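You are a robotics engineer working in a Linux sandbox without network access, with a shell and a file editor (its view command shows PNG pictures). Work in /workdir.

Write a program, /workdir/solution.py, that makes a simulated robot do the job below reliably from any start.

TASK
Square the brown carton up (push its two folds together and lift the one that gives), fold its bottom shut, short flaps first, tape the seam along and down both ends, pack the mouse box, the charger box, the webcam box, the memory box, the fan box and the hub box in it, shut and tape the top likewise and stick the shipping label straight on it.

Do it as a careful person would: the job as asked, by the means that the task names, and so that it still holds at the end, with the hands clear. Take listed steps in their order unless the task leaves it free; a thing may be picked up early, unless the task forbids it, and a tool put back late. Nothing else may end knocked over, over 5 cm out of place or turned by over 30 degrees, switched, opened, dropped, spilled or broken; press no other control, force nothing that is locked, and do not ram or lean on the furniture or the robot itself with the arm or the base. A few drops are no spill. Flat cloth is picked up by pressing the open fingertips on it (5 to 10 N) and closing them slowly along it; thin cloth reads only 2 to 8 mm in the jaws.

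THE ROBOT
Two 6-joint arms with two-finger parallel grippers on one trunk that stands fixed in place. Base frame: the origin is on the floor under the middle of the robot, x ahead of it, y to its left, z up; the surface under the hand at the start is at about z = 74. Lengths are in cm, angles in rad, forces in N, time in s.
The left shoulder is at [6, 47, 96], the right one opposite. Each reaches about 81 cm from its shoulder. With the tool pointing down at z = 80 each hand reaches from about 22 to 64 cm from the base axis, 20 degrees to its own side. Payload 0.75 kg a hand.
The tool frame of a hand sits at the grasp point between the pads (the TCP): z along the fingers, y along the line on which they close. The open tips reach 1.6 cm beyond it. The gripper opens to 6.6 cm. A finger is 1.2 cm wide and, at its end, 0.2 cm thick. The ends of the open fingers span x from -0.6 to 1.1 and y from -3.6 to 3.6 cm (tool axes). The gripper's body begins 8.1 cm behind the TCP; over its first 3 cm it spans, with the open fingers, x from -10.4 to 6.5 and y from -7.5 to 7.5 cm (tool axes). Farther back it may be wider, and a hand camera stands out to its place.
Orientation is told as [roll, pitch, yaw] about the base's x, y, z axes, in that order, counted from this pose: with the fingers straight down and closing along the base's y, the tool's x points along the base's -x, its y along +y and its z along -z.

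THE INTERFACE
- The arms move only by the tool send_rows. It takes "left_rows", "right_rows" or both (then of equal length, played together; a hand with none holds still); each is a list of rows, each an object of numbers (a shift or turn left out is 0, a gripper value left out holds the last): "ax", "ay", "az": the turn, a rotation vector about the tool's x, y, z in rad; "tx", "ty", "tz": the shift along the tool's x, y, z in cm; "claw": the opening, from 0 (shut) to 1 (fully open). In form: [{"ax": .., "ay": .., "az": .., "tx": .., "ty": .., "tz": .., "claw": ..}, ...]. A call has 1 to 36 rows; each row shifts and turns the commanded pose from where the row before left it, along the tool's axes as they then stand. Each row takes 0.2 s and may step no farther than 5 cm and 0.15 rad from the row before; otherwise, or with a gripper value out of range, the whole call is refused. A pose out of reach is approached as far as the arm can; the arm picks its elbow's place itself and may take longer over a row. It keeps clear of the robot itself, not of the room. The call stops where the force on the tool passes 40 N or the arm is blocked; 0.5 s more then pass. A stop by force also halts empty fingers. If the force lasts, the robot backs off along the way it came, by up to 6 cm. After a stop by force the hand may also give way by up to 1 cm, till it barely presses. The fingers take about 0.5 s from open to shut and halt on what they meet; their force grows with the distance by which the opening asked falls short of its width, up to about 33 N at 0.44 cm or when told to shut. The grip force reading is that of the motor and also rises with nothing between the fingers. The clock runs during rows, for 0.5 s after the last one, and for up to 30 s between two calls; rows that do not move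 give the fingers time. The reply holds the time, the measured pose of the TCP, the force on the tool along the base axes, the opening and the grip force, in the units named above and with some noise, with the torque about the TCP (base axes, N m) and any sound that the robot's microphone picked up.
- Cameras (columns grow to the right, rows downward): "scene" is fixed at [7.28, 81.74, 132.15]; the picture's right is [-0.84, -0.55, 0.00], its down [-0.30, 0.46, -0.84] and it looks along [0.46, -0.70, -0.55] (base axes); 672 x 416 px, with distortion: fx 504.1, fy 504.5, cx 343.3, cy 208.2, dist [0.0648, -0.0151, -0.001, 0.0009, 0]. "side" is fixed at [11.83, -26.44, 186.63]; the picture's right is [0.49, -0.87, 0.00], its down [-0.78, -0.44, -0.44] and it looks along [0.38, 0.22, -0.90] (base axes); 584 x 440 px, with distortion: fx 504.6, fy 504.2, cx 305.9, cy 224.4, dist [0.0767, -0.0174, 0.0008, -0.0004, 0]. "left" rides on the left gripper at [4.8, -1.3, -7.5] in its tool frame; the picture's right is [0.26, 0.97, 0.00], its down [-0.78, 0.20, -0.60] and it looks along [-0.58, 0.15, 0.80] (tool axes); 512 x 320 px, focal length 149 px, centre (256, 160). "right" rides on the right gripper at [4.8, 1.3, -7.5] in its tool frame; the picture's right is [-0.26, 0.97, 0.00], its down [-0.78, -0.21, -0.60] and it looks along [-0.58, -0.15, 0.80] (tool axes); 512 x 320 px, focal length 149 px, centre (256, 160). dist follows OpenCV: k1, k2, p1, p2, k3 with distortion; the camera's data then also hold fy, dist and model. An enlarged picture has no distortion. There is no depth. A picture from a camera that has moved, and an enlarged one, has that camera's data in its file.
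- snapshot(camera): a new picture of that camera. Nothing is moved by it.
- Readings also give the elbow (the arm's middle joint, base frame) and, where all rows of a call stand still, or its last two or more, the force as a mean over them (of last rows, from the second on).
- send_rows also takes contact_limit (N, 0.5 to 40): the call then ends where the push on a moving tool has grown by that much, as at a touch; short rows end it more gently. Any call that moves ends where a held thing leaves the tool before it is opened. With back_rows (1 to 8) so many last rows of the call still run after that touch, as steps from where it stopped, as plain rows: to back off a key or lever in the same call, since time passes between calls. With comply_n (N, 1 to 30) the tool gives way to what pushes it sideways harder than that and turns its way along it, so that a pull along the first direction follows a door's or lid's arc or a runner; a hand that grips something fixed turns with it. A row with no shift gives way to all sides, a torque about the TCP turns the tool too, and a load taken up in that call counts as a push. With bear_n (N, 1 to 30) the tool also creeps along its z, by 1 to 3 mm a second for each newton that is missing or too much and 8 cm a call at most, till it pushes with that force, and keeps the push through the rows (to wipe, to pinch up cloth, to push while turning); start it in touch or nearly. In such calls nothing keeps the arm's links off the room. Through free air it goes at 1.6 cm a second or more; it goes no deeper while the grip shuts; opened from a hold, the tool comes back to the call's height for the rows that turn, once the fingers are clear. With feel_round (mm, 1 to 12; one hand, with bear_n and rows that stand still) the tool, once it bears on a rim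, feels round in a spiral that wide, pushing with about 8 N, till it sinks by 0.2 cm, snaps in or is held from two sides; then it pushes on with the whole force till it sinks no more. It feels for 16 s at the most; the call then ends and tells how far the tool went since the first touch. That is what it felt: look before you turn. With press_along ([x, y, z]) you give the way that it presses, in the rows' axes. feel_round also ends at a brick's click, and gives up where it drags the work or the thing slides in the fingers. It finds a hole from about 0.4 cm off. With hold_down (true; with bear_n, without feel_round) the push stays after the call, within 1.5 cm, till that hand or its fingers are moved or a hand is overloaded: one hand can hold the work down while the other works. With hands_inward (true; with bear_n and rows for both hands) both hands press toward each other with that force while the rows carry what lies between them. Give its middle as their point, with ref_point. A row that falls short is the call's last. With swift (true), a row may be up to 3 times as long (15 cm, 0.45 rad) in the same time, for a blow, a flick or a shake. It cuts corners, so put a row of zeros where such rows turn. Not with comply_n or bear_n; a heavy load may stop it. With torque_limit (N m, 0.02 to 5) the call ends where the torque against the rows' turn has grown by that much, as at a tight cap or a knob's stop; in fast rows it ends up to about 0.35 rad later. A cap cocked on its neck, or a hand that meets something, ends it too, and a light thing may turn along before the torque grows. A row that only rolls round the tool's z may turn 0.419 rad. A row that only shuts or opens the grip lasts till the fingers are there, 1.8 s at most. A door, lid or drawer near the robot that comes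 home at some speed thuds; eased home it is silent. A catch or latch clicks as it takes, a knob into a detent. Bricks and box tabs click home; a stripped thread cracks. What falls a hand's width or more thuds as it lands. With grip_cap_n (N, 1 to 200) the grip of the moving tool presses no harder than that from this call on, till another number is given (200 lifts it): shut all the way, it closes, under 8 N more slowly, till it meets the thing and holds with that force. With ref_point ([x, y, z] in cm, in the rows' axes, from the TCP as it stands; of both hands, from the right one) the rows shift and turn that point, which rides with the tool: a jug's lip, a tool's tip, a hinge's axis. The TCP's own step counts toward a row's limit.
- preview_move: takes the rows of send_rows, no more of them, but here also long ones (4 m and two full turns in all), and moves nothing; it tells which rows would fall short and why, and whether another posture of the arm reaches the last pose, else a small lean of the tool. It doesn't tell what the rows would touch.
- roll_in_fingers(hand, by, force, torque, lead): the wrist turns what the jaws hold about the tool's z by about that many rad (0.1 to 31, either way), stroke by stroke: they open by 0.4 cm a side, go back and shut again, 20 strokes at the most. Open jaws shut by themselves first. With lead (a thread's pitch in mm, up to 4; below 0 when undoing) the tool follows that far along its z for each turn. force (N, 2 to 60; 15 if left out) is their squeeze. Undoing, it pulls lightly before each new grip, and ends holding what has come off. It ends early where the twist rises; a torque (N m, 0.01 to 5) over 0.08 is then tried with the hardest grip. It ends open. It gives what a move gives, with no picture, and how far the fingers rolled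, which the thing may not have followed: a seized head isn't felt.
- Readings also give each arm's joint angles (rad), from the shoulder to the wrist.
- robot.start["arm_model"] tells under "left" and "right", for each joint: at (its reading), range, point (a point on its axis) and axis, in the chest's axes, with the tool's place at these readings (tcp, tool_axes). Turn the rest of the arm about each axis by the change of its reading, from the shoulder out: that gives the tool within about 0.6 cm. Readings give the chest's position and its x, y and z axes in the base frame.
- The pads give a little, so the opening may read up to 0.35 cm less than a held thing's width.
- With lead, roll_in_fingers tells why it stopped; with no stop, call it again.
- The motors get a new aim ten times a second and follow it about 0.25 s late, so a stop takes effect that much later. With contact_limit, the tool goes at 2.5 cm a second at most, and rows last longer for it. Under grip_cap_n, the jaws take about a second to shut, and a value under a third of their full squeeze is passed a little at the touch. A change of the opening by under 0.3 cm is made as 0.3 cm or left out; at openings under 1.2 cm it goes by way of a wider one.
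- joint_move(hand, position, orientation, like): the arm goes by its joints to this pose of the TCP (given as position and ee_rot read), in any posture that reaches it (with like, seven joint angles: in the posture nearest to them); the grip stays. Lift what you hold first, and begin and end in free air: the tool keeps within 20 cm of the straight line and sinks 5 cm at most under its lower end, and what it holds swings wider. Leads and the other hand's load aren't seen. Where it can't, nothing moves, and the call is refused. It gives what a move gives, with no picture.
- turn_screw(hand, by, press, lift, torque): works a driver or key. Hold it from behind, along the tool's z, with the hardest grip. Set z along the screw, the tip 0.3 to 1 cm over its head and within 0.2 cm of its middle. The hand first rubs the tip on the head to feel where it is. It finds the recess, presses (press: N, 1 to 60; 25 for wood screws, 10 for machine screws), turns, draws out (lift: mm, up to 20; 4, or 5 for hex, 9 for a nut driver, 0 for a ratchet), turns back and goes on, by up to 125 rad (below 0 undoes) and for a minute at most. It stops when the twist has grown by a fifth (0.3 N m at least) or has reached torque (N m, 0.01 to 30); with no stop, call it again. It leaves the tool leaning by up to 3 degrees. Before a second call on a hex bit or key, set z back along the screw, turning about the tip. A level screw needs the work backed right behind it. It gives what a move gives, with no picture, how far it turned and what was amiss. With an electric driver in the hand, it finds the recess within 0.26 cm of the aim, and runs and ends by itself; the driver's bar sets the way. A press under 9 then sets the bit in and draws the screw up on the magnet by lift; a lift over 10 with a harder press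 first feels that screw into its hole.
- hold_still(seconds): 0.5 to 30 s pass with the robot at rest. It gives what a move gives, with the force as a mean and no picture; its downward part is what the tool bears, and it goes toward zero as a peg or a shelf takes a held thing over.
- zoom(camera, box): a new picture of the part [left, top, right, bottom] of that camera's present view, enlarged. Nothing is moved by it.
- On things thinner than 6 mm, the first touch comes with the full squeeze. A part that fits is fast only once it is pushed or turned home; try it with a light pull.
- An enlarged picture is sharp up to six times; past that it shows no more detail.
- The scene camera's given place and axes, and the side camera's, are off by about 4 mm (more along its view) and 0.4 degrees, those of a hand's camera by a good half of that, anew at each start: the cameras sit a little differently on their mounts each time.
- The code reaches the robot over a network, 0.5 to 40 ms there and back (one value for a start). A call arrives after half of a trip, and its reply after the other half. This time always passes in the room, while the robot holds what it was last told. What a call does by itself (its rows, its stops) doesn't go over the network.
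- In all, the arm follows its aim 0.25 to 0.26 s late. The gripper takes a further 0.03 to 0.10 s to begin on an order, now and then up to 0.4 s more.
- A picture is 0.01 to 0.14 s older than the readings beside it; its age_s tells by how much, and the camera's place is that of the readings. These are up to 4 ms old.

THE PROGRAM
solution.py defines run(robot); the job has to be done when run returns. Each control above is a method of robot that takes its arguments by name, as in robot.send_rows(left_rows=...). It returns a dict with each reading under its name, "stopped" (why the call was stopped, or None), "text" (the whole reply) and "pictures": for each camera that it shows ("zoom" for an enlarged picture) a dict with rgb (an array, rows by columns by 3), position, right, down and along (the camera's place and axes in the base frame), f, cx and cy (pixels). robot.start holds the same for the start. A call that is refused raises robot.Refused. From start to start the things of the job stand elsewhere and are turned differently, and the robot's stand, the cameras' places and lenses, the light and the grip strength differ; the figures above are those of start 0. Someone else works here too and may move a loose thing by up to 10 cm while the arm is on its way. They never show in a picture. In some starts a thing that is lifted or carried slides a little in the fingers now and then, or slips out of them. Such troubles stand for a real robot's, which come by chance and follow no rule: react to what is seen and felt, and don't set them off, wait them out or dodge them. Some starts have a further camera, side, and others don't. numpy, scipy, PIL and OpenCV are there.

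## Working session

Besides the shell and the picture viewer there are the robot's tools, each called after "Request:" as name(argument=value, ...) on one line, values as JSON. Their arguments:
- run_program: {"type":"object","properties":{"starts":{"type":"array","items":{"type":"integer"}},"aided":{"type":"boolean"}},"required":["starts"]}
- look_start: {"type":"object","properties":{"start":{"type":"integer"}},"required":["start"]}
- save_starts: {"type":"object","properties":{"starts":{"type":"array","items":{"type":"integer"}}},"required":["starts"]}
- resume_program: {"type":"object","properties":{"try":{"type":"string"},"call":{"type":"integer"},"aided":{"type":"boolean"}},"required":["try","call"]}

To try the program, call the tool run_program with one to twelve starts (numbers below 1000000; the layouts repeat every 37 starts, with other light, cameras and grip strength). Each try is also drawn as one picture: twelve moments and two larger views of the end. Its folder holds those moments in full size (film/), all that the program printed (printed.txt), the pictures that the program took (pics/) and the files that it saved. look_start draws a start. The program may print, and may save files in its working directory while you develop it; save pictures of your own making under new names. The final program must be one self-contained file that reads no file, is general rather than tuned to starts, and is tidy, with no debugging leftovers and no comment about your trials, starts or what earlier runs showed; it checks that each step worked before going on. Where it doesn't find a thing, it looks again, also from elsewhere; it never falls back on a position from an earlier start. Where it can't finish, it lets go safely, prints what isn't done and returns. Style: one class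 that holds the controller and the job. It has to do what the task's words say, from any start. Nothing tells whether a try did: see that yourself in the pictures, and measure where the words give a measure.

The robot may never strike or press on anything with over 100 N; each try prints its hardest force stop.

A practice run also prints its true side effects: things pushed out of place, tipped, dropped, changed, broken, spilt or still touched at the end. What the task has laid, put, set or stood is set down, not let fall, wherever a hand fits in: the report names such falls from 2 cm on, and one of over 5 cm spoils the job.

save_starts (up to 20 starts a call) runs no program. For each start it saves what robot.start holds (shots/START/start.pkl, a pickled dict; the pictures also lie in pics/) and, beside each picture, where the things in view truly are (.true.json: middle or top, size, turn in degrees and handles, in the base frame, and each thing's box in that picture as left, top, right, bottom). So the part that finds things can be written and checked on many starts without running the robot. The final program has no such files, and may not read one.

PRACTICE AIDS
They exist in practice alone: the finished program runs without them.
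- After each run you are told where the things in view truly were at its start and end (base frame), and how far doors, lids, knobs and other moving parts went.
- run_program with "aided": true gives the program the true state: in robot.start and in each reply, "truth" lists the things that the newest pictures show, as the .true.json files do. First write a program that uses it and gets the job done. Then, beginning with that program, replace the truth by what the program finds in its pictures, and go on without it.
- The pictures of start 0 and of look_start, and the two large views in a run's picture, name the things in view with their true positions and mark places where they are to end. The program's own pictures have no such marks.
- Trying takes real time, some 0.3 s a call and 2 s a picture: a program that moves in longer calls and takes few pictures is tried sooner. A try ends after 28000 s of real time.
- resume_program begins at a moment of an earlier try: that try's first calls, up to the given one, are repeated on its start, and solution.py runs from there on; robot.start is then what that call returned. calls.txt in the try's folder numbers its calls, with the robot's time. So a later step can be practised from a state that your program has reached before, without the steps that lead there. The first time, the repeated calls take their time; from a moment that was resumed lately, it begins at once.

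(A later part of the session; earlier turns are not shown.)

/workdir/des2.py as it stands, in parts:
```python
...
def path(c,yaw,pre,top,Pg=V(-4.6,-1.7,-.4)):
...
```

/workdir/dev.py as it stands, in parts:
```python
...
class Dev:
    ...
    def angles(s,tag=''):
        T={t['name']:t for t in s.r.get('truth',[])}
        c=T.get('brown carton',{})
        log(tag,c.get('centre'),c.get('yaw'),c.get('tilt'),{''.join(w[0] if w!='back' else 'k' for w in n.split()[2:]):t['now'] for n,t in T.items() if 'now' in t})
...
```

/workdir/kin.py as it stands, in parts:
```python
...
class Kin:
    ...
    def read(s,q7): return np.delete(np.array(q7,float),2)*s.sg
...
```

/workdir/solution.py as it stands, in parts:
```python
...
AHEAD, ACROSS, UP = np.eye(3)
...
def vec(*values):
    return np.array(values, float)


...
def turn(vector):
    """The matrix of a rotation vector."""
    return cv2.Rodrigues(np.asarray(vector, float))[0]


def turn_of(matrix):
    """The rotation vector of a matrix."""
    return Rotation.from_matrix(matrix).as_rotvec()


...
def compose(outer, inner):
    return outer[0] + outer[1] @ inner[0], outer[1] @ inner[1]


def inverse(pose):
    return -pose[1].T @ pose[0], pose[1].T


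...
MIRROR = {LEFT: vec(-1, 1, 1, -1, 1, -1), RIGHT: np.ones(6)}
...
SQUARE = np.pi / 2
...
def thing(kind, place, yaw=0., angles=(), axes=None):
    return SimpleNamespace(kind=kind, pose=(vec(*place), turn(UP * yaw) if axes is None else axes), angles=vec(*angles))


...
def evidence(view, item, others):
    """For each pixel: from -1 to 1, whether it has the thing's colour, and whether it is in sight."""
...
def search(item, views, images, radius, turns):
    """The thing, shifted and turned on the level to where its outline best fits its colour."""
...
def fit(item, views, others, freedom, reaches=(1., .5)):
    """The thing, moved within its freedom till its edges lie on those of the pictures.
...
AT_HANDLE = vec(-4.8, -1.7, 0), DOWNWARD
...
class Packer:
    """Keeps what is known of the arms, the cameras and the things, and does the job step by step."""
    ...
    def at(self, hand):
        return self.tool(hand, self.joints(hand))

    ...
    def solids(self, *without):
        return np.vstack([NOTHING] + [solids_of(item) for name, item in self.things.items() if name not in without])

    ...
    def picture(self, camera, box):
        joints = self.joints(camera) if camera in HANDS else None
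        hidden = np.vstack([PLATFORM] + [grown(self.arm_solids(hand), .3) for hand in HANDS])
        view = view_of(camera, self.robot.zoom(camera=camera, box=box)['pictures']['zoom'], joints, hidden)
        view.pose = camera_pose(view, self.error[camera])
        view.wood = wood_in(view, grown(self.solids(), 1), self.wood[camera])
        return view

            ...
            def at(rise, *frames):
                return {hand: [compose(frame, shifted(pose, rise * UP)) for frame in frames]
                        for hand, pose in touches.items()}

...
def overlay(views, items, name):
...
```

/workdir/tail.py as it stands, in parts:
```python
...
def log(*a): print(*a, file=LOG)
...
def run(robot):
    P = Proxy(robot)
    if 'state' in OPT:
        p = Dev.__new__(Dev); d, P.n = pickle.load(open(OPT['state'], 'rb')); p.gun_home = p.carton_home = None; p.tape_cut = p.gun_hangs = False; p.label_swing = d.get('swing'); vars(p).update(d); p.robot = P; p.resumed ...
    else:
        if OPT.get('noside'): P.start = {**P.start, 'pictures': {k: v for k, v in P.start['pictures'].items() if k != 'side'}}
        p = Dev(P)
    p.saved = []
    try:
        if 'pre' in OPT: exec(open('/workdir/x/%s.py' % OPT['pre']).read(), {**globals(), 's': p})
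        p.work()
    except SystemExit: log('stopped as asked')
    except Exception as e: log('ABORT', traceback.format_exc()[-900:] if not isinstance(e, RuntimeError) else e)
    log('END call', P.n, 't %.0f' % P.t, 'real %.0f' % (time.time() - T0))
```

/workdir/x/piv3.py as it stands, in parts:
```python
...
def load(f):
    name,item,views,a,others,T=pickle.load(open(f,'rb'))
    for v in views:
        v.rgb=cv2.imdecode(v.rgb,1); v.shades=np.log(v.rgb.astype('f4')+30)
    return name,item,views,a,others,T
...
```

View /workdir/runs/140_start457/film.png

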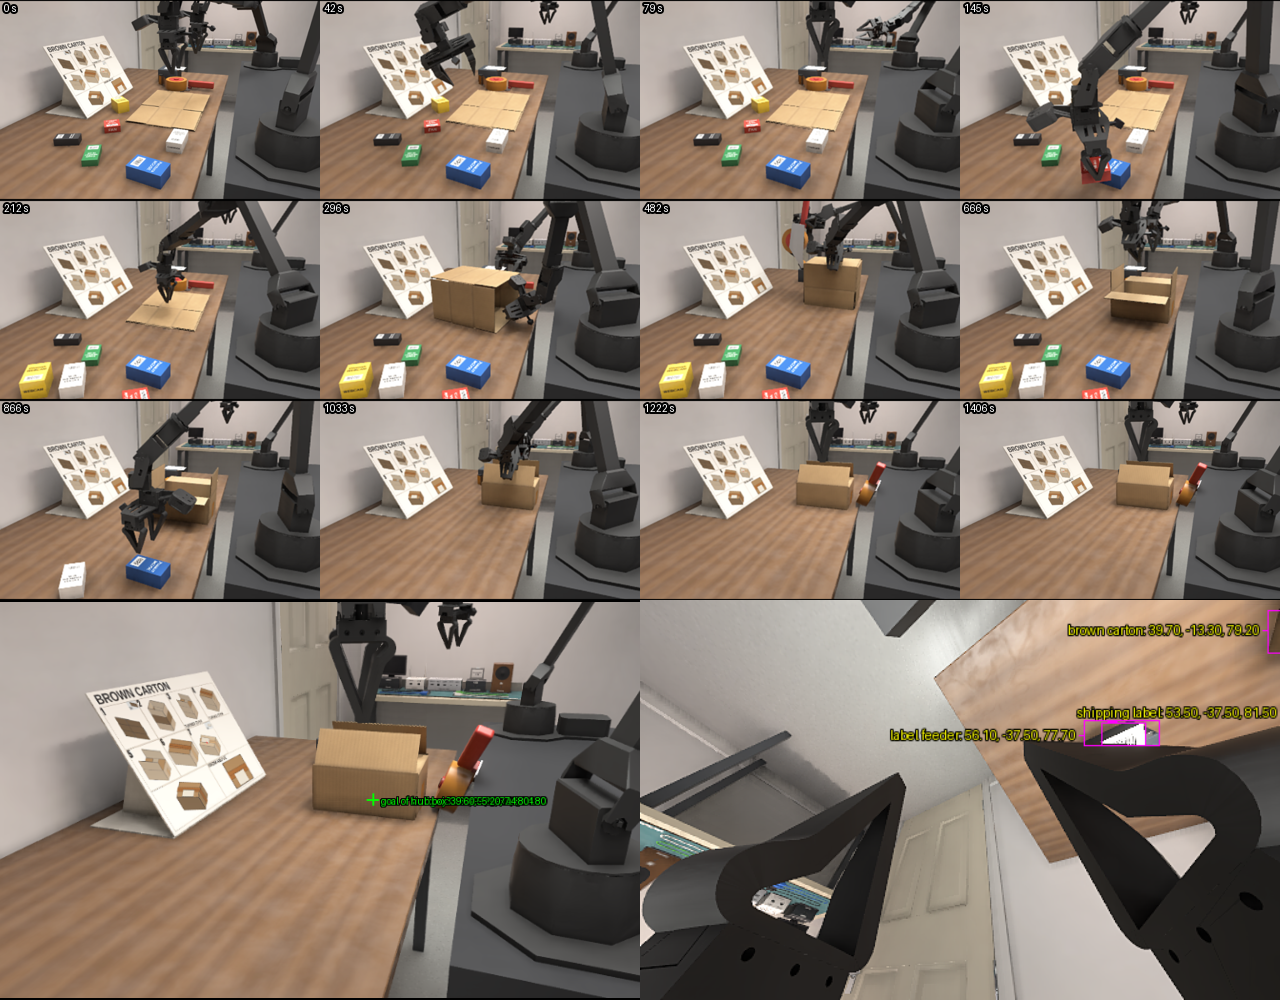

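```bash
cd /workdir; d=runs/140_start457; grep -E "gauge gun|spot gun" $d/log.txt | cut -c1-170 | head -14; ls $d | grep held; python3 m.py 140_start457 1 1000 f0750_held.jpg f0763_held.jpg f0769_held.jpg; cat m.py | head -20; sed -n 742,790p $d/calls.txt | cut -c1-160 | head -12
```

```text
   60 spot gun gun [ 45.39 -22.11  76.9 ] yaw 0.3 q0.88 c0.79 moved 10.0 | err [0.49 0.39 0.  ] 0.3 tilt 0 | locate:1366 survey:1375
   264 spot gun gun [ 45.28 -22.09  76.9 ] yaw 0.2 q0.95 c0.27 moved 0.0 | err [0.38 0.41 0.  ] 0.2 tilt 0 | hover:1305 close_in:1313 grip_gun:1958
   271 spot gun gun [ 45.24 -22.09  76.9 ] yaw 0.3 q0.91 c0.26 moved 0.0 | err [0.34 0.41 0.  ] 0.3 tilt 0 | close_in:1316 grip_gun:1958 take_gun:1992
   279 gauge gun slid [ 0.22 -0.14 -0.13] [ 0.8  0.4 -0.9] w 2.16 | err [ 0.21  0.21 -0.11] 0.7 tilt 91 | gauge_gun:2009 run_tape:2100 tape_seam:2125
   290 gauge gun slid [0.25 0.11 0.02] [ 0.4 -0.1  0.3] w 2.36 | err [ 0.28  0.22 -0.19] -2.9 tilt 90 | gauge_gun:2009 tape_end:2059 run_tape:2102
   296 gauge gun slid [ 0.22 -0.04 -0.06] [-0.5  0.8  0.2] w 2.16 | err [ 0.34  0.28 -0.22] 0.7 tilt 91 | gauge_gun:2009 tape_end:2067 run_tape:2102
   316 gauge gun slid [ 0.36 -0.05  0.33] [ 1.1 -1.1 -0.1] w 2.42 | err [ 0.46  0.07 -0.05] 0.7 tilt 89 | gauge_gun:2009 tape_end:2059 run_tape:2115
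   322 gauge gun slid [ 0.13 -0.07 -0.13] [-0.7  0.4  0.1] w 2.46 | err [ 0.5   0.12 -0.11] 1.7 tilt 89 | gauge_gun:2009 tape_end:2067 run_tape:2115
   329 gauge gun slid [ 0.59  0.11 -0.23] [-2.   2.9 -0.2] w 2.16 | err [0.45 0.11 0.04] 2.4 tilt 92 | gauge_gun:2009 put_gun_back:2015 tape_seam:2126
   336 spot gun gun [ 45.74 -22.01  76.9 ] yaw 0.8 q0.90 c0.28 moved 0.5 | err [0.44 0.39 0.  ] -0.2 tilt 0 | let_go_of_gun:1974 put_gun_back:2019 tape_seam:2126
   736 spot gun gun [ 45.79 -22.    76.9 ] yaw 0.9 q0.96 c0.38 moved 0.0 | err [0.49 0.4  0.  ] -0.1 tilt 0 | hover:1305 close_in:1313 grip_gun:1958
   741 spot gun gun [ 45.73 -22.01  76.9 ] yaw 1.0 q0.92 c0.41 moved 0.1 | err [0.43 0.39 0.  ] -0.0 tilt 0 | close_in:1316 grip_gun:1958 take_gun:1992
   750 gauge gun slid [0. 0. 0.] [0. 0. 0.] w 2.16 | err [ 0.1  -1.57  1.03] 53.3 tilt 79 | gauge_gun:2009 run_tape:2100 tape_seam:2125
   763 gauge gun slid [ 0.73 -0.18 -0.28] [ 1.6  5.6 -2.7] w 2.52 | err [-0.13 -1.26  0.44] 97.9 tilt 79 | gauge_gun:2009 tape_end:2059 run_tape:2102
f0279_held.jpg
f0290_held.jpg
f0296_held.jpg
f0316_held.jpg
f0322_held.jpg
f0329_held.jpg
f0411_held.jpg
f0453_held.jpg
f0495_held.jpg
f0563_held.jpg
f0609_held.jpg
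f0658_held.jpg
f0750_held.jpg
f0763_held.jpg
f0769_held.jpg
/workdir/runs/140_start457 3
import sys,glob,cv2,numpy as np,os
run=sorted(glob.glob('/workdir/runs/*'),key=os.path.getmtime)[-1]
a=sys.argv[1:]
if a and os.path.isdir('/workdir/runs/'+a[0]): run='/workdir/runs/'+a.pop(0)
cols=int(a[0]); w=int(a[1]); fs=[]
for pat in a[2:]: fs+=sorted(glob.glob(run+'/'+pat))
ims=[]
for f in fs:
    im=cv2.imread(f); im=cv2.resize(im,(w,int(w*im.shape[0]/im.shape[1])),interpolation=cv2.INTER_AREA if im.shape[1]>w else cv2.INTER_CUBIC); cv2.putText(im,os.path.basename(f)[:-4],(3,14),0,.5,(0,0,255),1); ims.append(im)
h=max(i.shape[0] for i in ims); ims=[np.pad(i,((0,h-i.shape[0]),(0,0),(0,0))) for i in ims]
while len(ims)%cols: ims.append(np.zeros_like(ims[0]))
cv2.imwrite('/workdir/v/m.png',np.vstack([np.hstack(ims[i:i+cols]) for i in range(0,len(ims),cols)])); print(run,len(fs))
742 1053.0 s send_rows
743 1053.9 s send_rows
744 1055.4 s send_rows
745 1064.9 s send_rows
746 1065.9 s send_rows
747 1068.8 s send_rows
748 1068.8 s zoom
749 1068.9 s zoom
750 1068.9 s zoom
751 1069.4 s zoom
752 1069.4 s zoom
753 1071.7 s send_rows
```

View /workdir/v/m.png

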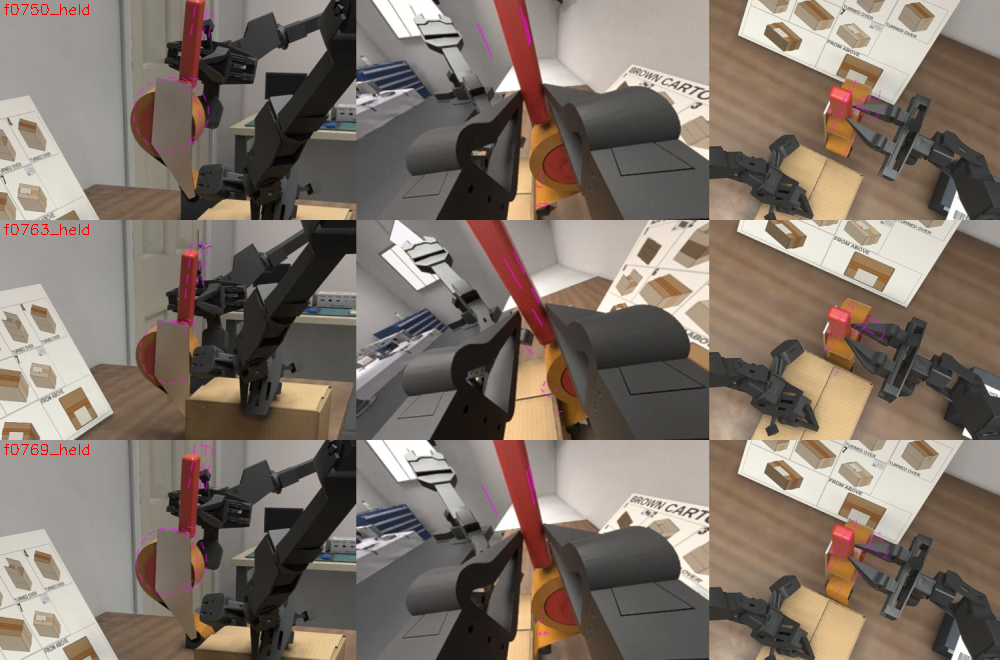

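```bash
cd /workdir; grep -n "^def " p/c_see.py; sed -n '/^def view_of/,/^def camera_pose/p;/^def edge_marks/,/^def matched/p' p/c_see.py | head -230; ls runs/140_start457/pics | sed -n '1,3p'; ls runs/140_start457/pics | grep -E "^0?7[45]"
```

```text
3:def view_of(camera, picture, joints, hidden):
11:def camera_pose(view, error):
19:def project(view, points):
24:def within(view, pixels):
28:def in_sight(view, points, solids=NOTHING):
32:def sample(image, pixels, outside=0):
38:def shadow(view, solids):
49:def between(values, low, high, soft):
65:def table_colours(view, solids):
71:def wood_in(view, solids, usual):
76:def balanced(view):
83:def likeness(channels, colour):
88:def evidence(view, item, others):
102:def grid(middle, half_x, half_y, step):
107:def spots(item, views, images, half_x, half_y):
122:def search(item, views, images, radius, turns):
145:def world_edges(item):
149:def edge_marks(view, ends, solids, reach):
177:def edge_shifts(marks, ends):
181:def fit(item, views, others, freedom, reaches=(1., .5)):
218:def polished(match, views, others, freedom):
233:def best_match(item, views, others, freedom, half=None):
272:def features(view, corner, down, size, scale):
290:def matched_rays(views):
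305:def ray_misses(views, rays):
314:def adjust(views, errors, rays, widths, fitted=()):
def view_of(camera, picture, joints, hidden):
    """A picture without distortion, with the solids that may hide things in it."""
    u, _, vt = np.linalg.svd(np.column_stack([picture['right'], picture['down'], picture['along']]))
    return SimpleNamespace(camera=camera, joints=joints, rgb=picture['rgb'], told=(vec(*picture['position']), u @ vt),
                           focal=picture['f'], middle=vec(picture['cx'], picture['cy']), hidden=hidden, pose=None,
                           size=vec(*picture['rgb'].shape[1::-1]), shades=np.log(picture['rgb'].astype('f4') + 30))


def camera_pose(view, error):
def edge_marks(view, ends, solids, reach):
    """Across each edge that is in sight: where, in cm from it, the picture has edges, and how clear they are."""
    eye = view.pose[0]
    probes = np.linspace(ends[:, 0], ends[:, 1], 7, axis=1)[:, 1:-1]
    pixels = project(view, probes)
    scale = view.focal / np.maximum((ends.mean(1) - eye) @ view.pose[1][:, 2], 1)
    along = (pixels[:, -1] - pixels[:, 0])
    index = np.flatnonzero(within(view, pixels).all(1) & (norm(along) > np.maximum(2.5, .3 * scale)))
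    points = probes[index, ::2].reshape(-1, 3)
    covered = crossed(eye, points, grown(solids, -np.minimum(.04, solids[:, 1] / 2)), 1 - .1 / norm(points - eye))
    index = index[~(covered | crossed(eye, points, view.hidden)).reshape(-1, 3).any(1)]
    if not len(index):
        return None
    normal, scale = unit(along[index]) @ [[0, 1], [-1, 0]], scale[index]
    step = np.maximum(reach / 14, .6 / scale)
    offsets = np.arange(-16, 17) * step[:, None]
    grid = pixels[index, :, None] + (normal * scale[:, None])[:, None, None] * offsets[:, None, :, None]
    profile = sample(view.shades, grid.clip(0, view.size - 1)).mean(1)
    contrast = norm(profile[:, 2:] - profile[:, :-2])
    before, peak, after = contrast[:, :-2], contrast[:, 1:-1], contrast[:, 2:]
    fine = .5 * (after - before) / np.maximum(2 * peak - before - after, 1e-6)
    clear = ((peak > before) & (peak >= after)) * peak ** 2 / (peak ** 2 + .07 ** 2)
    return SimpleNamespace(view=view, index=index, pixels=project(view, ends[index].mean(1)),
                           normal=normal / scale[:, None],
                           offsets=offsets[:, 2:-2] + fine.clip(-.5, .5) * step[:, None], clear=clear,
                           noise=np.hypot(.07, .5 / scale))


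def edge_shifts(marks, ends):
    return np.concatenate([((project(m.view, ends[m.index].mean(1)) - m.pixels) * m.normal).sum(1) for m in marks])


def fit(item, views, others, freedom, reaches=(1., .5)):
    """The thing, moved within its freedom till its edges lie on those of the pictures.

    Its quality is the share of the edges in sight that were found.
    """
    free = np.flatnonzero(freedom)
    basis = np.diag(freedom)[free]
    moved, best = np.zeros(len(free)), item
    for reach in reaches:
        ends, solids = world_edges(best), np.vstack([solids_of(best), others])
        marks = [m for m in (edge_marks(view, ends, solids, reach) for view in views) if m]
        if not marks:
            return SimpleNamespace(**{**vars(item), 'quality': 0., 'marks': []})
        slopes = np.column_stack([edge_shifts(marks, world_edges(nudged(item, moved @ basis + 1e-3 * b))) / 1e-3
                                  for b in basis])
        offsets, clear, noise = (np.concatenate([getattr(m, key) for m in marks])
                                 for key in ('offsets', 'clear', 'noise'))
        step = np.zeros(len(free))
        for width in np.r_[np.geomspace(reach / 2.5, .04, 8), .04, .04]:
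            spread = np.hypot(width, noise)
            chance = clear * np.exp(-.5 * ((offsets - (slopes @ step)[:, None]) / spread[:, None]) ** 2)
            total = chance.sum(1)
            target, weight = (chance * offsets).sum(1) / (total + 1e-9), total / (total + .15) / spread ** 2
            normal = slopes.T @ (slopes * weight[:, None]) + np.eye(len(free))
            step = np.linalg.solve(normal, slopes.T @ (weight * target) - moved)
        moved += step
        best = nudged(item, moved @ basis)
    best.quality = np.sum(np.minimum(total / .6, 1) / noise) / max(np.sum(1 / noise), 70)
    best.marks = marks, target, weight
    return best


ON_TABLE = vec(2, 2, 0, 0, 0, .3)
ALL_ROUND = np.radians(np.arange(-180, 180, 12))
HALF_ROUND = np.radians(np.arange(-90, 90, 12))


def polished(match, views, others, freedom):
    """The best of the fits that begin a little off this one."""
    sizes = np.r_[[.8] * 3, [.09] * 3, [.2] * len(match.angles)]
    hops = [hop * times for hop in np.diag(sizes)[freedom > .05 * sizes]
            for times in ((1, -1, 2, -2) if hop[6:].any() else (1, -1))]
    for _ in range(3):
        if match.quality > .94:
            break
        other = max((fit(nudged(match, hop), views, others, freedom) for hop in hops), key=lambda other: other.quality)
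        if other.quality < match.quality + .02:
            break
        match = other
    return match


def best_match(item, views, others, freedom, half=None):
    """The thing as the pictures show it, near its own place or, with a half size, in a field round that."""
    images = [evidence(view, item, others) for view in views]
    radius, little = 2.5 if item.kind in BOXES else 4, np.radians(np.arange(-16, 17, 4))

    def rated(match):
        match.colour = search(match, views, images, 0, [0])[1]
        match.rating = match.quality + match.colour / 2
        return match.rating + .06 * (half is None and norm(match.pose[0] - item.pose[0]) < .7)

    def guesses():
        if half is None:
            yield from (item, search(item, views, images, radius, little)[0])
        for place in () if half is None else spots(item, views, images, *half):
            near = [i for i, view in enumerate(views) if within(view, project(view, place))] or [0]
            some = [views[i] for i in near], [images[i] for i in near]
            guess = thing(item.kind, place, 0, item.angles, item.pose[1])
            guess = search(guess, *some, 2 * radius, ALL_ROUND if item.kind == 'gun' else HALF_ROUND)[0]
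            yield search(guess, *some, radius, little)[0]

    matches = []
    for count, guess in enumerate(guesses(), 1):
        matches = sorted(matches + [fit(guess, views, others, freedom)], key=rated)[-1:]
        if count >= 3 and matches[0].rating > 1.1:
            break
    return max(matches + [polished(match, views, others, freedom) for match in matches], key=rated, default=None)


# ---------------------------------------------------------------- calibration

CALIBRATION_POSTURES = np.array([PARK, (-.18, .11, 2.12, 1.65, 1.09, 1.41), (1.04, .9, .57, -.32, 2.02, .35),
                                 (.92, -.7, 2.8, -1.78, .63, -.44), (1.11, .8, .62, -.9, 1.55, -2.23),
                                 (.08, .31, 1.61, .48, 1.46, -1.15), (1.38, .47, 1.72, 1.66, -1.16, 1.22)])
ARM_SPREAD = np.r_[np.radians([1, 1, 1, 4, 3, 4]), .5, .5, .2, np.radians([.4] * 3), [.2] * 3, np.radians([.23] * 3)]
MOUNT_SPREAD = np.r_[[.4] * 3, np.radians([.4] * 3)]
SLOPE = mix(UP, AHEAD, np.radians(30))
FEATURE_PLANES = ((vec(70, 35, TABLE) + 36 * SLOPE, -SLOPE, (70, 38), 9), (vec(75, 60, 76), -AHEAD, (120, 55), 7))


def features(view, corner, down, size, scale):
    """Features of the picture as it falls on a plane: their places on it, rays, descriptors and sizes."""
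    plane = np.array([-ACROSS, down]) / scale
    pixels = project(view, corner + np.dstack(np.meshgrid(*(np.arange(n * scale) for n in size))) @ plane)
    image = sample(cv2.cvtColor(view.rgb, cv2.COLOR_RGB2GRAY), pixels)
    sift = cv2.SIFT_create(1500, contrastThreshold=.02, enable_precise_upscale=True)
    mask = cv2.erode(within(view, pixels).astype('u1'), np.ones((9, 9), 'u1'))
    points = list({point.pt: point for point in sift.detect(image, mask)}.values())
    if len(points) < 6:
        return None
    for point in points:
        point.angle = 0
    points, descriptors = sift.compute(image, points)
    places = corner + np.array([point.pt for point in points]) @ plane
    return (places, unit((places - view.pose[0]) @ view.pose[1]),
            np.sqrt(descriptors / descriptors.sum(1, keepdims=True)), np.log([point.size for point in points]))


def matched_rays(views):
000_left.json
000_left.png
000_right.json
743_zoom.json
743_zoom.png
744_zoom.json
744_zoom.png
745_zoom.json
745_zoom.png
746_zoom.json
746_zoom.png
750_zoom.json
750_zoom.png
751_zoom.json
751_zoom.png
752_zoom.json
752_zoom.png
757_zoom.json
757_zoom.png
758_zoom.json
758_zoom.png
759_zoom.json
759_zoom.png
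```

```bash
cd /workdir; cat runs/140_start457/pics/750_zoom.json | head -40 | tr -d ' \n' | cut -c1-600; echo; cat x/q2.py | head -30; grep -E "^(74[0-9]|76[0-9]) " runs/140_start457/joints.txt | cut -c1-150
```

```text
{"position":[16.82,100.74,114.05],"right":[-0.9529,-0.3032,0.0],"down":[-0.1043,0.3278,-0.939],"along":[0.2847,-0.8947,-0.344],"f":965.1,"cx":259.9,"cy":204.5,"age_s":0.125}

import pickle,sys,glob,re,time
sys.path.insert(0,'/workdir')
import os; os.chdir('/tmp')
from solution import *
def views_of(vs):
    out=[]
    for v in vs:
        rgb=cv2.imdecode(v.rgb,1); w=SimpleNamespace(**vars(v)); w.rgb=rgb
        w.shades=view_of(v.camera,dict(rgb=rgb,position=[0,0,0],right=[1,0,0],down=[0,1,0],along=[0,0,1],f=1,cx=0,cy=0),None,None).shades
        out.append(w)
    return out
for f in sys.argv[1:]:
    name,item,vs,a,others,T=pickle.load(open('/workdir/runs/'+f,'rb'))
    views=views_of(vs); print(f,len(views),a[:1],{k:T['red tape gun'][k] for k in ('centre','yaw','tilt')})
    best=[]
    for g in falls(item):
        t=time.time(); axes=np.abs(g.pose[1].T); fr=np.r_[axes@ON_TABLE[:3],axes@ON_TABLE[3:]]
        m=best_match(g,views,others,np.maximum(fr,.2) if upset(g) else fr,a[0] if a and a[0] else (14,14))
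        if m: print('  ',m.pose[0],'x',m.pose[1][:,0],'z',m.pose[1][:,2],'q%.2f c%.2f r%.2f'%(m.quality,m.colour,m.rating),'%.0fs'%(time.time()-t)); best.append(m)
    overlay(views,[max(best,key=lambda m:m.rating)],'/workdir/v/o_'+f.replace('/','_')[:-4])
742 right move 0.0 0.54878 0.56973 1.78425 0.06690 0.84124 0.51976 0.54600 0.57200 1.78900 0.06800 0.84100 0.51800 -0.86077 1.00000 1.00000 -0.85762 -
743 right settle 0.0 0.54878 0.56973 1.78425 0.06690 0.84124 0.51976 0.55000 0.57200 1.78500 0.06600 0.83800 0.52400 1.00000 -1.00000 -1.00000 -0.8576
744 right grip 0.0 0.54878 0.56973 1.78425 0.06690 0.84124 0.51976 0.55200 0.57200 1.78400 0.06500 0.83800 0.52400 1.00000 -1.00000 -1.00000 -0.85762 
746 right move 4.4 -0.00338 0.20880 1.58133 1.64268 1.60106 1.13749 -0.00500 0.21500 1.58000 1.64800 1.60700 1.14500 -1.00000 -1.00000 1.00000 1.00000
747 right move 4.4 0.40680 0.62057 1.29359 1.79193 1.21527 0.98082 0.40700 0.61600 1.29000 1.79800 1.22500 0.98600 1.00000 1.00000 -1.00000 1.00000 -1
760 right move 4.4 0.41430 0.70077 1.40759 1.87427 1.24803 1.10104 0.40700 0.71000 1.40700 1.88000 1.24300 1.03700 1.00000 -1.00000 1.00000 1.00000 -1
764 right move 4.4 0.41427 0.68811 1.40422 1.86805 1.24431 1.11782 0.40700 0.69800 1.40500 1.86600 1.24100 1.05900 0.97523 -1.00000 -0.60848 -1.00000 
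765 right move 4.4 0.41415 0.63059 1.37866 1.83464 1.22666 1.20558 0.40700 0.64200 1.38200 1.84100 1.22200 1.14700 0.85286 -1.00000 -1.00000 -1.00000 
766 right move 4.4 0.39992 0.66072 1.26939 1.79531 1.22550 0.99864 0.40000 0.65600 1.27200 1.79800 1.22200 1.00400 -1.00000 1.00000 -1.00000 -1.00000 
```

```bash
cd /workdir; cat > x/q3.py <<'EOF'
import pickle,sys,glob,re,time,json,os
sys.path.insert(0,'/workdir'); os.chdir('/tmp')
from solution import *
from PIL import Image
def setup(run,step,call,pics):
    d='/workdir/runs/'+run+'/'
    p=Packer.__new__(Packer); vars(p).update(pickle.load(open(d+'s%d.pkl'%step,'rb'))[0])
    p.reading=dict(p.reading)
    for l in open(d+'joints.txt'):
        a=l.split()
        if int(a[0])<=call: p.reading[a[1]+'_joint angles']=np.insert(np.array(a[10:16],float)*MIRROR[a[1]],2,0)
    p.reading['right_width']=2.16; p.reading['left_width']=0
    p.things['carton'].angles[1:]=SQUARE
    views=[]
    for n,cam in pics:
        j=json.load(open(d+'pics/%d_zoom.json'%n)); j['rgb']=np.array(Image.open(d+'pics/%d_zoom.png'%n).convert('RGB'))
        p.robot=SimpleNamespace(zoom=lambda **k:{'pictures':{'zoom':j}}); views.append(p.picture(cam,None))
    return p,views
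if __name__=='__main__':
    p,views=setup('140_start457',16,747,[(750,'scene'),(751,'right'),(752,'side')])
    grasp=inverse(AT_HANDLE); others=p.solids('gun'); item=thing('gun',*[compose(p.at(RIGHT),grasp)[0]],axes=compose(p.at(RIGHT),grasp)[1])
    images=[evidence(v,item,others) for v in views]; fr=vec(1,.15,.5,.04,.12,.04); best=[]
    for dz in (0,.8,1.6):
      for dx in (-1.5,0,1.5):
        row=[]
        for ang in .09*np.arange(-5,6):
            pl,ax=compose(p.at(RIGHT),compose((vec(dx,0,dz),turn(ACROSS*ang)),grasp))
            m=fit(thing('gun',pl,axes=ax),views,others,fr,(2.,1.,.5)); m.c=search(m,views,images,0,[0])[1]; best.append(m); row.append('%.2f/%.2f'%(m.quality,m.c))
        print(dz,dx,' '.join(row))
    m=max(best,key=lambda m:m.quality); g=compose(inverse(p.at(RIGHT)),m.pose); h=compose(g,AT_HANDLE); print(m.quality,h[0],np.degrees(turn_of(h[1])))
    overlay(views,[m],'/workdir/v/o')
EOF
python3 x/q3.py
```

```text
0 -1.5 0.20/0.04 0.15/0.03 0.14/0.01 0.16/0.04 0.15/-0.01 0.16/-0.04 0.18/-0.04 0.18/-0.07 0.19/-0.05 0.18/-0.04 0.18/-0.05
0 0 0.19/0.04 0.26/0.04 0.21/0.04 0.15/0.05 0.15/0.04 0.21/0.02 0.23/-0.02 0.22/-0.02 0.19/-0.05 0.20/-0.03 0.20/-0.07
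0 1.5 0.26/-0.00 0.26/0.00 0.20/-0.01 0.19/0.02 0.20/0.04 0.19/0.01 0.19/-0.06 0.18/-0.06 0.19/-0.10 0.19/-0.03 0.16/-0.02
0.8 -1.5 0.21/0.05 0.16/0.03 0.15/0.03 0.16/-0.06 0.16/-0.05 0.16/-0.05 0.15/-0.03 0.15/-0.05 0.17/-0.02 0.20/-0.04 0.16/-0.03
0.8 0 0.25/0.01 0.25/0.06 0.18/0.02 0.15/0.05 0.16/-0.03 0.15/-0.07 0.16/-0.04 0.17/-0.04 0.17/-0.05 0.19/-0.03 0.18/-0.06
0.8 1.5 0.28/0.03 0.30/0.04 0.14/0.02 0.19/0.02 0.18/0.00 0.16/-0.05 0.17/-0.09 0.15/-0.11 0.17/-0.08 0.20/-0.02 0.19/-0.06
1.6 -1.5 0.23/0.00 0.16/0.02 0.17/-0.05 0.18/-0.06 0.12/-0.06 0.14/-0.07 0.16/-0.05 0.17/0.01 0.19/0.03 0.14/-0.02 0.18/-0.05
1.6 0 0.19/0.03 0.20/0.02 0.17/0.00 0.16/-0.03 0.18/-0.06 0.15/-0.10 0.17/-0.06 0.20/-0.08 0.19/-0.05 0.19/-0.06 0.20/-0.06
1.6 1.5 0.24/0.04 0.18/0.03 0.19/-0.00 0.19/0.01 0.14/-0.07 0.13/-0.10 0.16/-0.11 0.18/-0.06 0.19/-0.03 0.19/-0.04 0.16/-0.03
0.30411326822749585 [1.77 0.07 0.74] [  0.36 -21.24   1.11]
```

View /workdir/v/o.jpg

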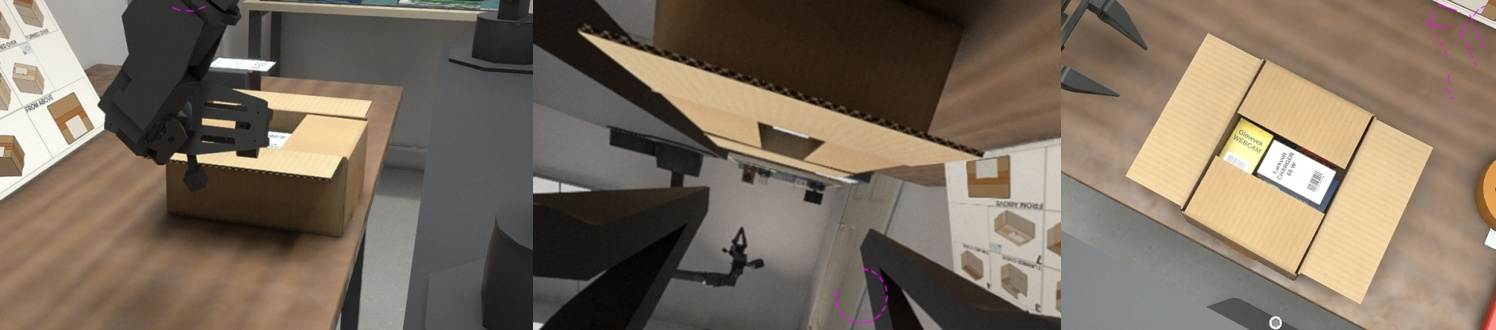

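```bash
cd /workdir; cat pic.py | head -20
```

```text
"""python3 pic.py RUN CALL... -> montage of the zoom pictures of these calls"""
import sys,glob,os,subprocess
d='/workdir/runs/'+sys.argv[1]
z=[int(l.split()[0]) for l in open(d+'/calls.txt') if l.split()[3].startswith('zoom')]
pics=sorted(glob.glob(d+'/pics/*_zoom.png'),key=lambda f:int(os.path.basename(f).split('_')[0]))
want=[]
for a in sys.argv[2:]:
    lo,_,hi=a.partition('-'); want+=[p for c,p in zip(z,pics) if int(lo)<=c<=int(hi or lo)]
subprocess.run(['python3','/workdir/m.py',sys.argv[1],os.environ.get('C','4'),os.environ.get('W','340')]+['pics/'+os.path.basename(p) for p in want])
```

```bash
cd /workdir; python3 - <<'EOF'
s=open('x/q3.py').read()
s=s.replace("    for n,cam in pics:\n","""    z=[int(l.split()[0]) for l in open(d+'calls.txt') if l.split()[3].startswith('zoom')]
    nums=sorted(int(os.path.basename(f).split('_')[0]) for f in glob.glob(d+'pics/*_zoom.png'))
    for n,cam in pics:
        n=nums[z.index(n)]
""").replace("[(750,'scene'),(751,'right'),(752,'side')]","[(748,'scene'),(749,'right'),(750,'side')]").replace("pics/%d_","pics/%03d_")
open('x/q3.py','w').write(s)
EOF
python3 x/q3.py
```

```text
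0 -1.5 0.52/0.10 0.51/0.27 0.45/0.14 0.49/0.02 0.55/0.27 0.47/0.15 0.51/0.33 0.50/0.16 0.50/0.09 0.46/0.15 0.44/0.14
0 0 0.50/0.20 0.51/0.19 0.46/0.05 0.45/0.03 0.46/0.05 0.45/-0.01 0.47/0.24 0.47/0.14 0.50/0.12 0.49/0.09 0.47/0.06
0 1.5 0.51/0.33 0.52/0.26 0.49/0.04 0.47/0.05 0.46/0.00 0.48/0.01 0.50/0.20 0.52/0.17 0.51/0.13 0.48/0.08 0.47/0.13
0.8 -1.5 0.52/0.23 0.53/0.25 0.51/0.31 0.65/0.40 0.59/0.43 0.59/0.49 0.51/0.24 0.46/0.21 0.46/0.18 0.49/0.13 0.53/0.19
0.8 0 0.53/0.31 0.53/0.26 0.51/0.17 0.53/0.17 0.51/0.23 0.60/0.42 0.51/0.20 0.51/0.11 0.47/0.13 0.43/0.06 0.44/0.15
0.8 1.5 0.51/0.27 0.52/0.34 0.44/0.19 0.42/0.05 0.51/0.08 0.52/0.30 0.50/0.14 0.49/0.16 0.49/0.16 0.45/0.12 0.41/0.15
1.6 -1.5 0.45/0.26 0.48/0.30 0.79/0.55 0.81/0.56 0.74/0.52 0.58/0.41 0.43/0.24 0.45/0.16 0.45/0.18 0.43/0.18 0.48/0.14
1.6 0 0.49/0.29 0.48/0.33 0.46/0.27 0.78/0.54 0.62/0.45 0.60/0.44 0.45/0.20 0.48/0.15 0.44/0.16 0.45/0.16 0.46/0.12
1.6 1.5 0.53/0.21 0.45/0.24 0.53/0.26 0.55/0.35 0.54/0.40 0.48/0.33 0.52/0.19 0.49/0.15 0.47/0.13 0.49/0.14 0.44/0.16
0.81415500380312 [-1.17 -0.11  2.56] [  0.03 -10.88   0.11]
```

View /workdir/v/o.jpg

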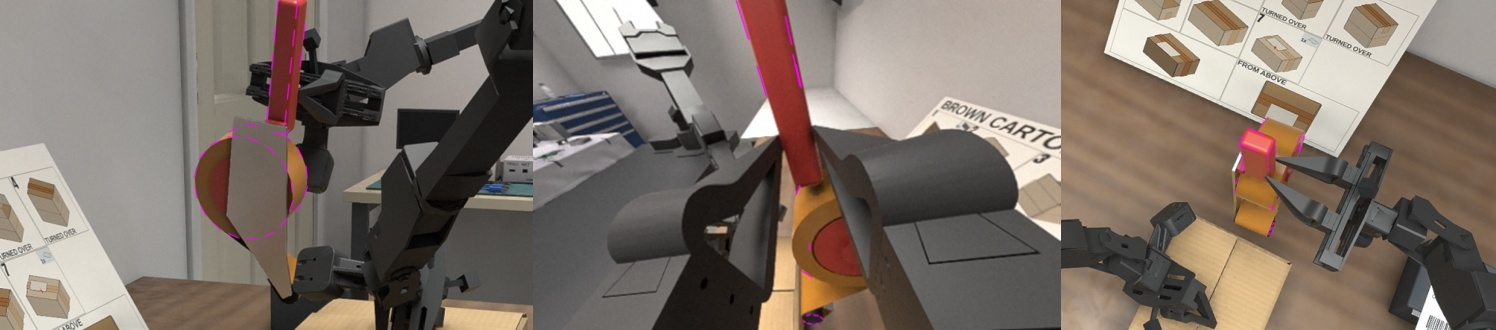

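```bash
cd /workdir; cat > /tmp/st.py <<'EOF'
import glob,re,numpy as np
rows=[]
for f in sorted(glob.glob('/workdir/runs/1[2-4]*/log.txt')):
    cum=np.zeros(6);k=0
    for l in open(f):
        if 'spot gun' in l: cum=np.zeros(6);k=0
        m=re.search(r'(\d+) gauge gun slid \[(.*?)\] \[(.*?)\] w (\S+) \| (?:err \[(.*?)\] (\S+) tilt (\d+))?.*\| (.*)',l)
        if m:
            d=np.array((m[2]+' '+m[3]).split(),float); cum+=d; k+=1
            rows.append((f.split('/')[-2],int(m[1]),k,cum.copy(),not d.any(),m[5],m[7],m[8].split()[1].split(':')[0]))
print(len(rows))
for k in range(1,8):
    c=np.array([r[3] for r in rows if r[2]==k])
    if len(c): print(k,len(c),'x',np.percentile(c[:,0],[0,2,50,98,100]).round(1),'z',np.percentile(c[:,2],[0,2,50,98,100]).round(1),'piv',np.percentile(c[:,4],[0,2,50,98,100]).round(1))
print('unseen');[print(r[0],r[1],r[2],r[5],r[6],r[7]) for r in rows if r[4]]
print('big');[print(r[0],r[1],r[2],r[3].round(1),r[5],r[6],r[7]) for r in rows if abs(r[3][2])>1.1 or abs(r[3][4])>8]
EOF
python3 /tmp/st.py | head -70
```

```text
789
1 141 x [-1.1 -0.4  0.1  0.5  1.3] z [-1.6 -0.5 -0.1  0.3  0.6] piv [-2.8 -1.4  1.1  3.7  5.3]
2 127 x [-1.5 -0.2  0.4  0.9  1.5] z [-1.  -0.6 -0.1  0.2  0.5] piv [-3.2 -1.8  1.5  5.4  6.2]
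3 126 x [-1.6 -0.   0.6  1.2  1.7] z [-1.  -0.6 -0.2  0.2  0.4] piv [-2.8 -1.   2.3  5.7  7.4]
4 125 x [-1.6  0.   1.1  2.   2.1] z [-0.9 -0.6 -0.   0.4  0.5] piv [-3.4 -2.5  0.8  4.5  5.9]
5 125 x [-1.1  0.1  1.2  2.2  2.4] z [-0.9 -0.7 -0.1  0.3  0.5] piv [-3.6 -2.2  1.   5.8  6.5]
6 125 x [-0.5  0.2  1.4  2.4  3.2] z [-0.9 -0.8 -0.1  0.3  0.5] piv [-2.6 -1.   2.6  8.1  9.6]
7 14 x [-0.7 -0.5  1.4  2.6  2.7] z [-0.7 -0.7  0.   0.4  0.4] piv [-0.9 -0.5  3.8  9.4 10.6]
unseen
133_start444 523 1  0.14 -3.84 -0.42 129 put_gun_back
133_start451 438 1 -0.18 -3.99 -0.39 130 put_gun_back
133_start453 405 1 -0.19 -2.77 -0.12 122 put_gun_back
137_start435 360 1  1.91 -4.99  1.52 99 put_gun_back
140_start457 750 1  0.1  -1.57  1.03 79 run_tape
140_start457 769 3  0.07 -1.23  1.07 79 tape_end
big
129_start423 777 6 [ 1.7  0.1 -0.8 -2.   8.4  1.9]  0.13 -0.02  0.21 92 put_gun_back
129_start430 853 6 [ 1.5  0.3 -0.9  0.2  9.6 -0.7] -0.17 -0.06  0.24 93 put_gun_back
132_start437 326 7 [ 0.2 -0.4  0.4  2.3 10.6  2.7] -1.25 -2.08  2.15 91 put_gun_back
133_start450 282 1 [-0.1 -0.  -1.6 -1.7  2.3 -1.1] -0.42  0.43  1.78 88 put_gun_back
140_start459 387 6 [ 2.3 -0.1 -0.8 -0.2  8.2 -0. ] -0.05 -0.06 -0.12 92 put_gun_back
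```

```bash
cd /workdir; cat > x/q4.py <<'EOF'
import sys; sys.path.insert(0,'/workdir/x')
from q3 import *
from multiprocessing import Pool
def one(a):
    run,step,n=a
    cams=[c for c in pickle.load(open('/workdir/runs/%s/s%d.pkl'%(run,step),'rb'))[0]['cameras'] if c!='left']
    try: p,views=setup(run,step,n,[(n-len(cams)+1+i,c) for i,c in enumerate(cams)])
    except Exception as e: return run,n,repr(e)
    grasp=inverse(AT_HANDLE); others=p.solids('gun'); item=thing('gun',compose(p.at(RIGHT),grasp)[0],axes=compose(p.at(RIGHT),grasp)[1])
    images=[evidence(v,item,others) for v in views]; fr=vec(1,.15,.5,.04,.12,.04); out=[]; t=time.time()
    for dz in (0,1.2,2.4):
        ms=[]
        for ang in .09*np.arange(-5,6):
            pl,ax=compose(p.at(RIGHT),compose((vec(0,0,dz),turn(ACROSS*ang)),grasp))
            m=fit(thing('gun',pl,axes=ax),views,others,fr,(2.,1.,.5)); m.c=search(m,views,images,0,[0])[1]; m.r=m.quality+m.c/2-(0 if ang==0==dz else .14 if m.c>.35 else 9); ms.append(m)
        m=max(ms,key=lambda m:m.r); g=compose(inverse(p.at(RIGHT)),m.pose)
        out.append('q%.2f c%.2f r%.2f z%.1f'%(m.quality,m.c,m.r,inverse(g)[0][2]))
    return run,n,' | '.join(out),'%.1fs'%(time.time()-t)
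jobs=[]
for f in sorted(glob.glob('/workdir/runs/140*/log.txt')+glob.glob('/workdir/runs/132*/log.txt')):
    for l in open(f):
        if l.startswith('STEP'): step=int(l.split()[1])
        if 'gauge gun' in l and 'run_tape' in l.split('|')[-1].split()[1]: jobs.append((f.split('/')[-2],step,int(l.split()[0])))
with Pool(6) as P:
    for r in P.map(one,jobs): print(*r)
EOF
nproc; OMP_NUM_THREADS=1 python3 x/q4.py
```

```text
2
140_start456 351 q0.81 c0.43 r1.02 z-0.1 | q0.52 c0.40 r0.58 z1.1 | q0.59 c0.30 r-8.26 z2.0 4.2s
140_start456 795 q0.78 c0.43 r1.00 z-0.0 | q0.69 c0.54 r0.82 z0.4 | q0.64 c0.31 r-8.21 z1.5 3.8s
140_start457 279 q0.75 c0.37 r0.93 z-0.1 | q0.58 c0.37 r0.62 z1.1 | q0.55 c0.21 r-8.34 z1.9 3.2s
140_start457 750 q0.45 c-0.01 r0.44 z-0.5 | q0.60 c0.44 r0.68 z1.6 | q0.83 c0.56 r0.97 z2.7 4.3s
140_start458 273 q0.92 c0.58 r1.21 z0.1 | q0.91 c0.57 r1.06 z0.1 | q0.66 c0.32 r-8.18 z1.9 4.2s
140_start458 711 q0.91 c0.54 r1.18 z0.2 | q0.92 c0.57 r1.06 z0.2 | q0.58 c0.36 r0.62 z2.1 3.5s
140_start459 334 q0.82 c0.51 r1.07 z-0.2 | q0.81 c0.51 r0.92 z-0.1 | q0.50 c0.36 r0.54 z1.8 3.7s
140_start459 773 q0.82 c0.33 r0.99 z-0.2 | q0.79 c0.32 r-8.05 z-0.1 | q0.59 c0.21 r-8.30 z1.6 4.0s
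140_start460 288 q0.78 c0.47 r1.02 z0.1 | q0.80 c0.47 r0.89 z0.2 | q0.53 c0.32 r-8.31 z2.4 3.5s
140_start460 852 q0.77 c0.41 r0.98 z-0.1 | q0.78 c0.40 r0.83 z-0.0 | q0.54 c0.14 r-8.39 z2.2 3.7s
140_start461 306 q0.83 c0.34 r1.00 z-0.4 | q0.83 c0.33 r-8.01 z-0.3 | q0.63 c0.29 r-8.22 z1.6 4.3s
140_start461 744 q0.82 c0.33 r0.98 z-0.1 | q0.81 c0.33 r-8.03 z-0.1 | q0.58 c0.25 r-8.30 z2.0 4.0s
140_start462 310 q0.83 c0.35 r1.00 z0.1 | q0.57 c0.35 r0.60 z1.4 | q0.65 c0.30 r-8.20 z1.7 3.5s
140_start462 758 q0.82 c0.43 r1.04 z0.0 | q0.84 c0.43 r0.92 z0.0 | q0.58 c0.37 r0.63 z1.6 4.2s
140_start463 308 q0.87 c0.58 r1.16 z-0.0 | q0.83 c0.52 r0.95 z0.2 | q0.62 c0.30 r-8.23 z2.0 3.8s
140_start463 760 q0.85 c0.55 r1.12 z0.1 | q0.86 c0.54 r0.99 z0.1 | q0.58 c0.40 r0.64 z1.8 3.4s
140_start464 309 q0.89 c0.57 r1.18 z-0.2 | q0.68 c0.59 r0.83 z0.6 | q0.56 c0.22 r-8.33 z2.1 3.4s
140_start464 775 q0.89 c0.63 r1.21 z-0.2 | q0.76 c0.61 r0.92 z0.5 | q0.55 c0.32 r-8.29 z2.3 4.0s
140_start465 306 q0.87 c0.55 r1.15 z0.2 | q0.87 c0.55 r1.01 z0.2 | q0.60 c0.38 r0.66 z2.0 4.3s
140_start465 746 q0.83 c0.55 r1.11 z-0.0 | q0.83 c0.55 r0.96 z-0.0 | q0.58 c0.41 r0.64 z1.5 3.8s
140_start466 314 q0.80 c0.49 r1.05 z-0.1 | q0.81 c0.48 r0.91 z-0.1 | q0.54 c0.35 r0.57 z1.5 4.0s
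140_start466 756 q0.83 c0.53 r1.10 z-0.3 | q0.80 c0.54 r0.93 z-0.3 | q0.51 c0.36 r0.55 z1.4 3.9s
140_start467 333 q0.92 c0.57 r1.21 z-0.1 | q0.76 c0.40 r0.82 z0.9 | q0.71 c0.34 r-8.11 z2.1 3.0s
140_start467 772 q0.85 c0.60 r1.15 z-0.0 | q0.73 c0.50 r0.84 z0.7 | q0.63 c0.31 r-8.21 z2.2 3.1s
```

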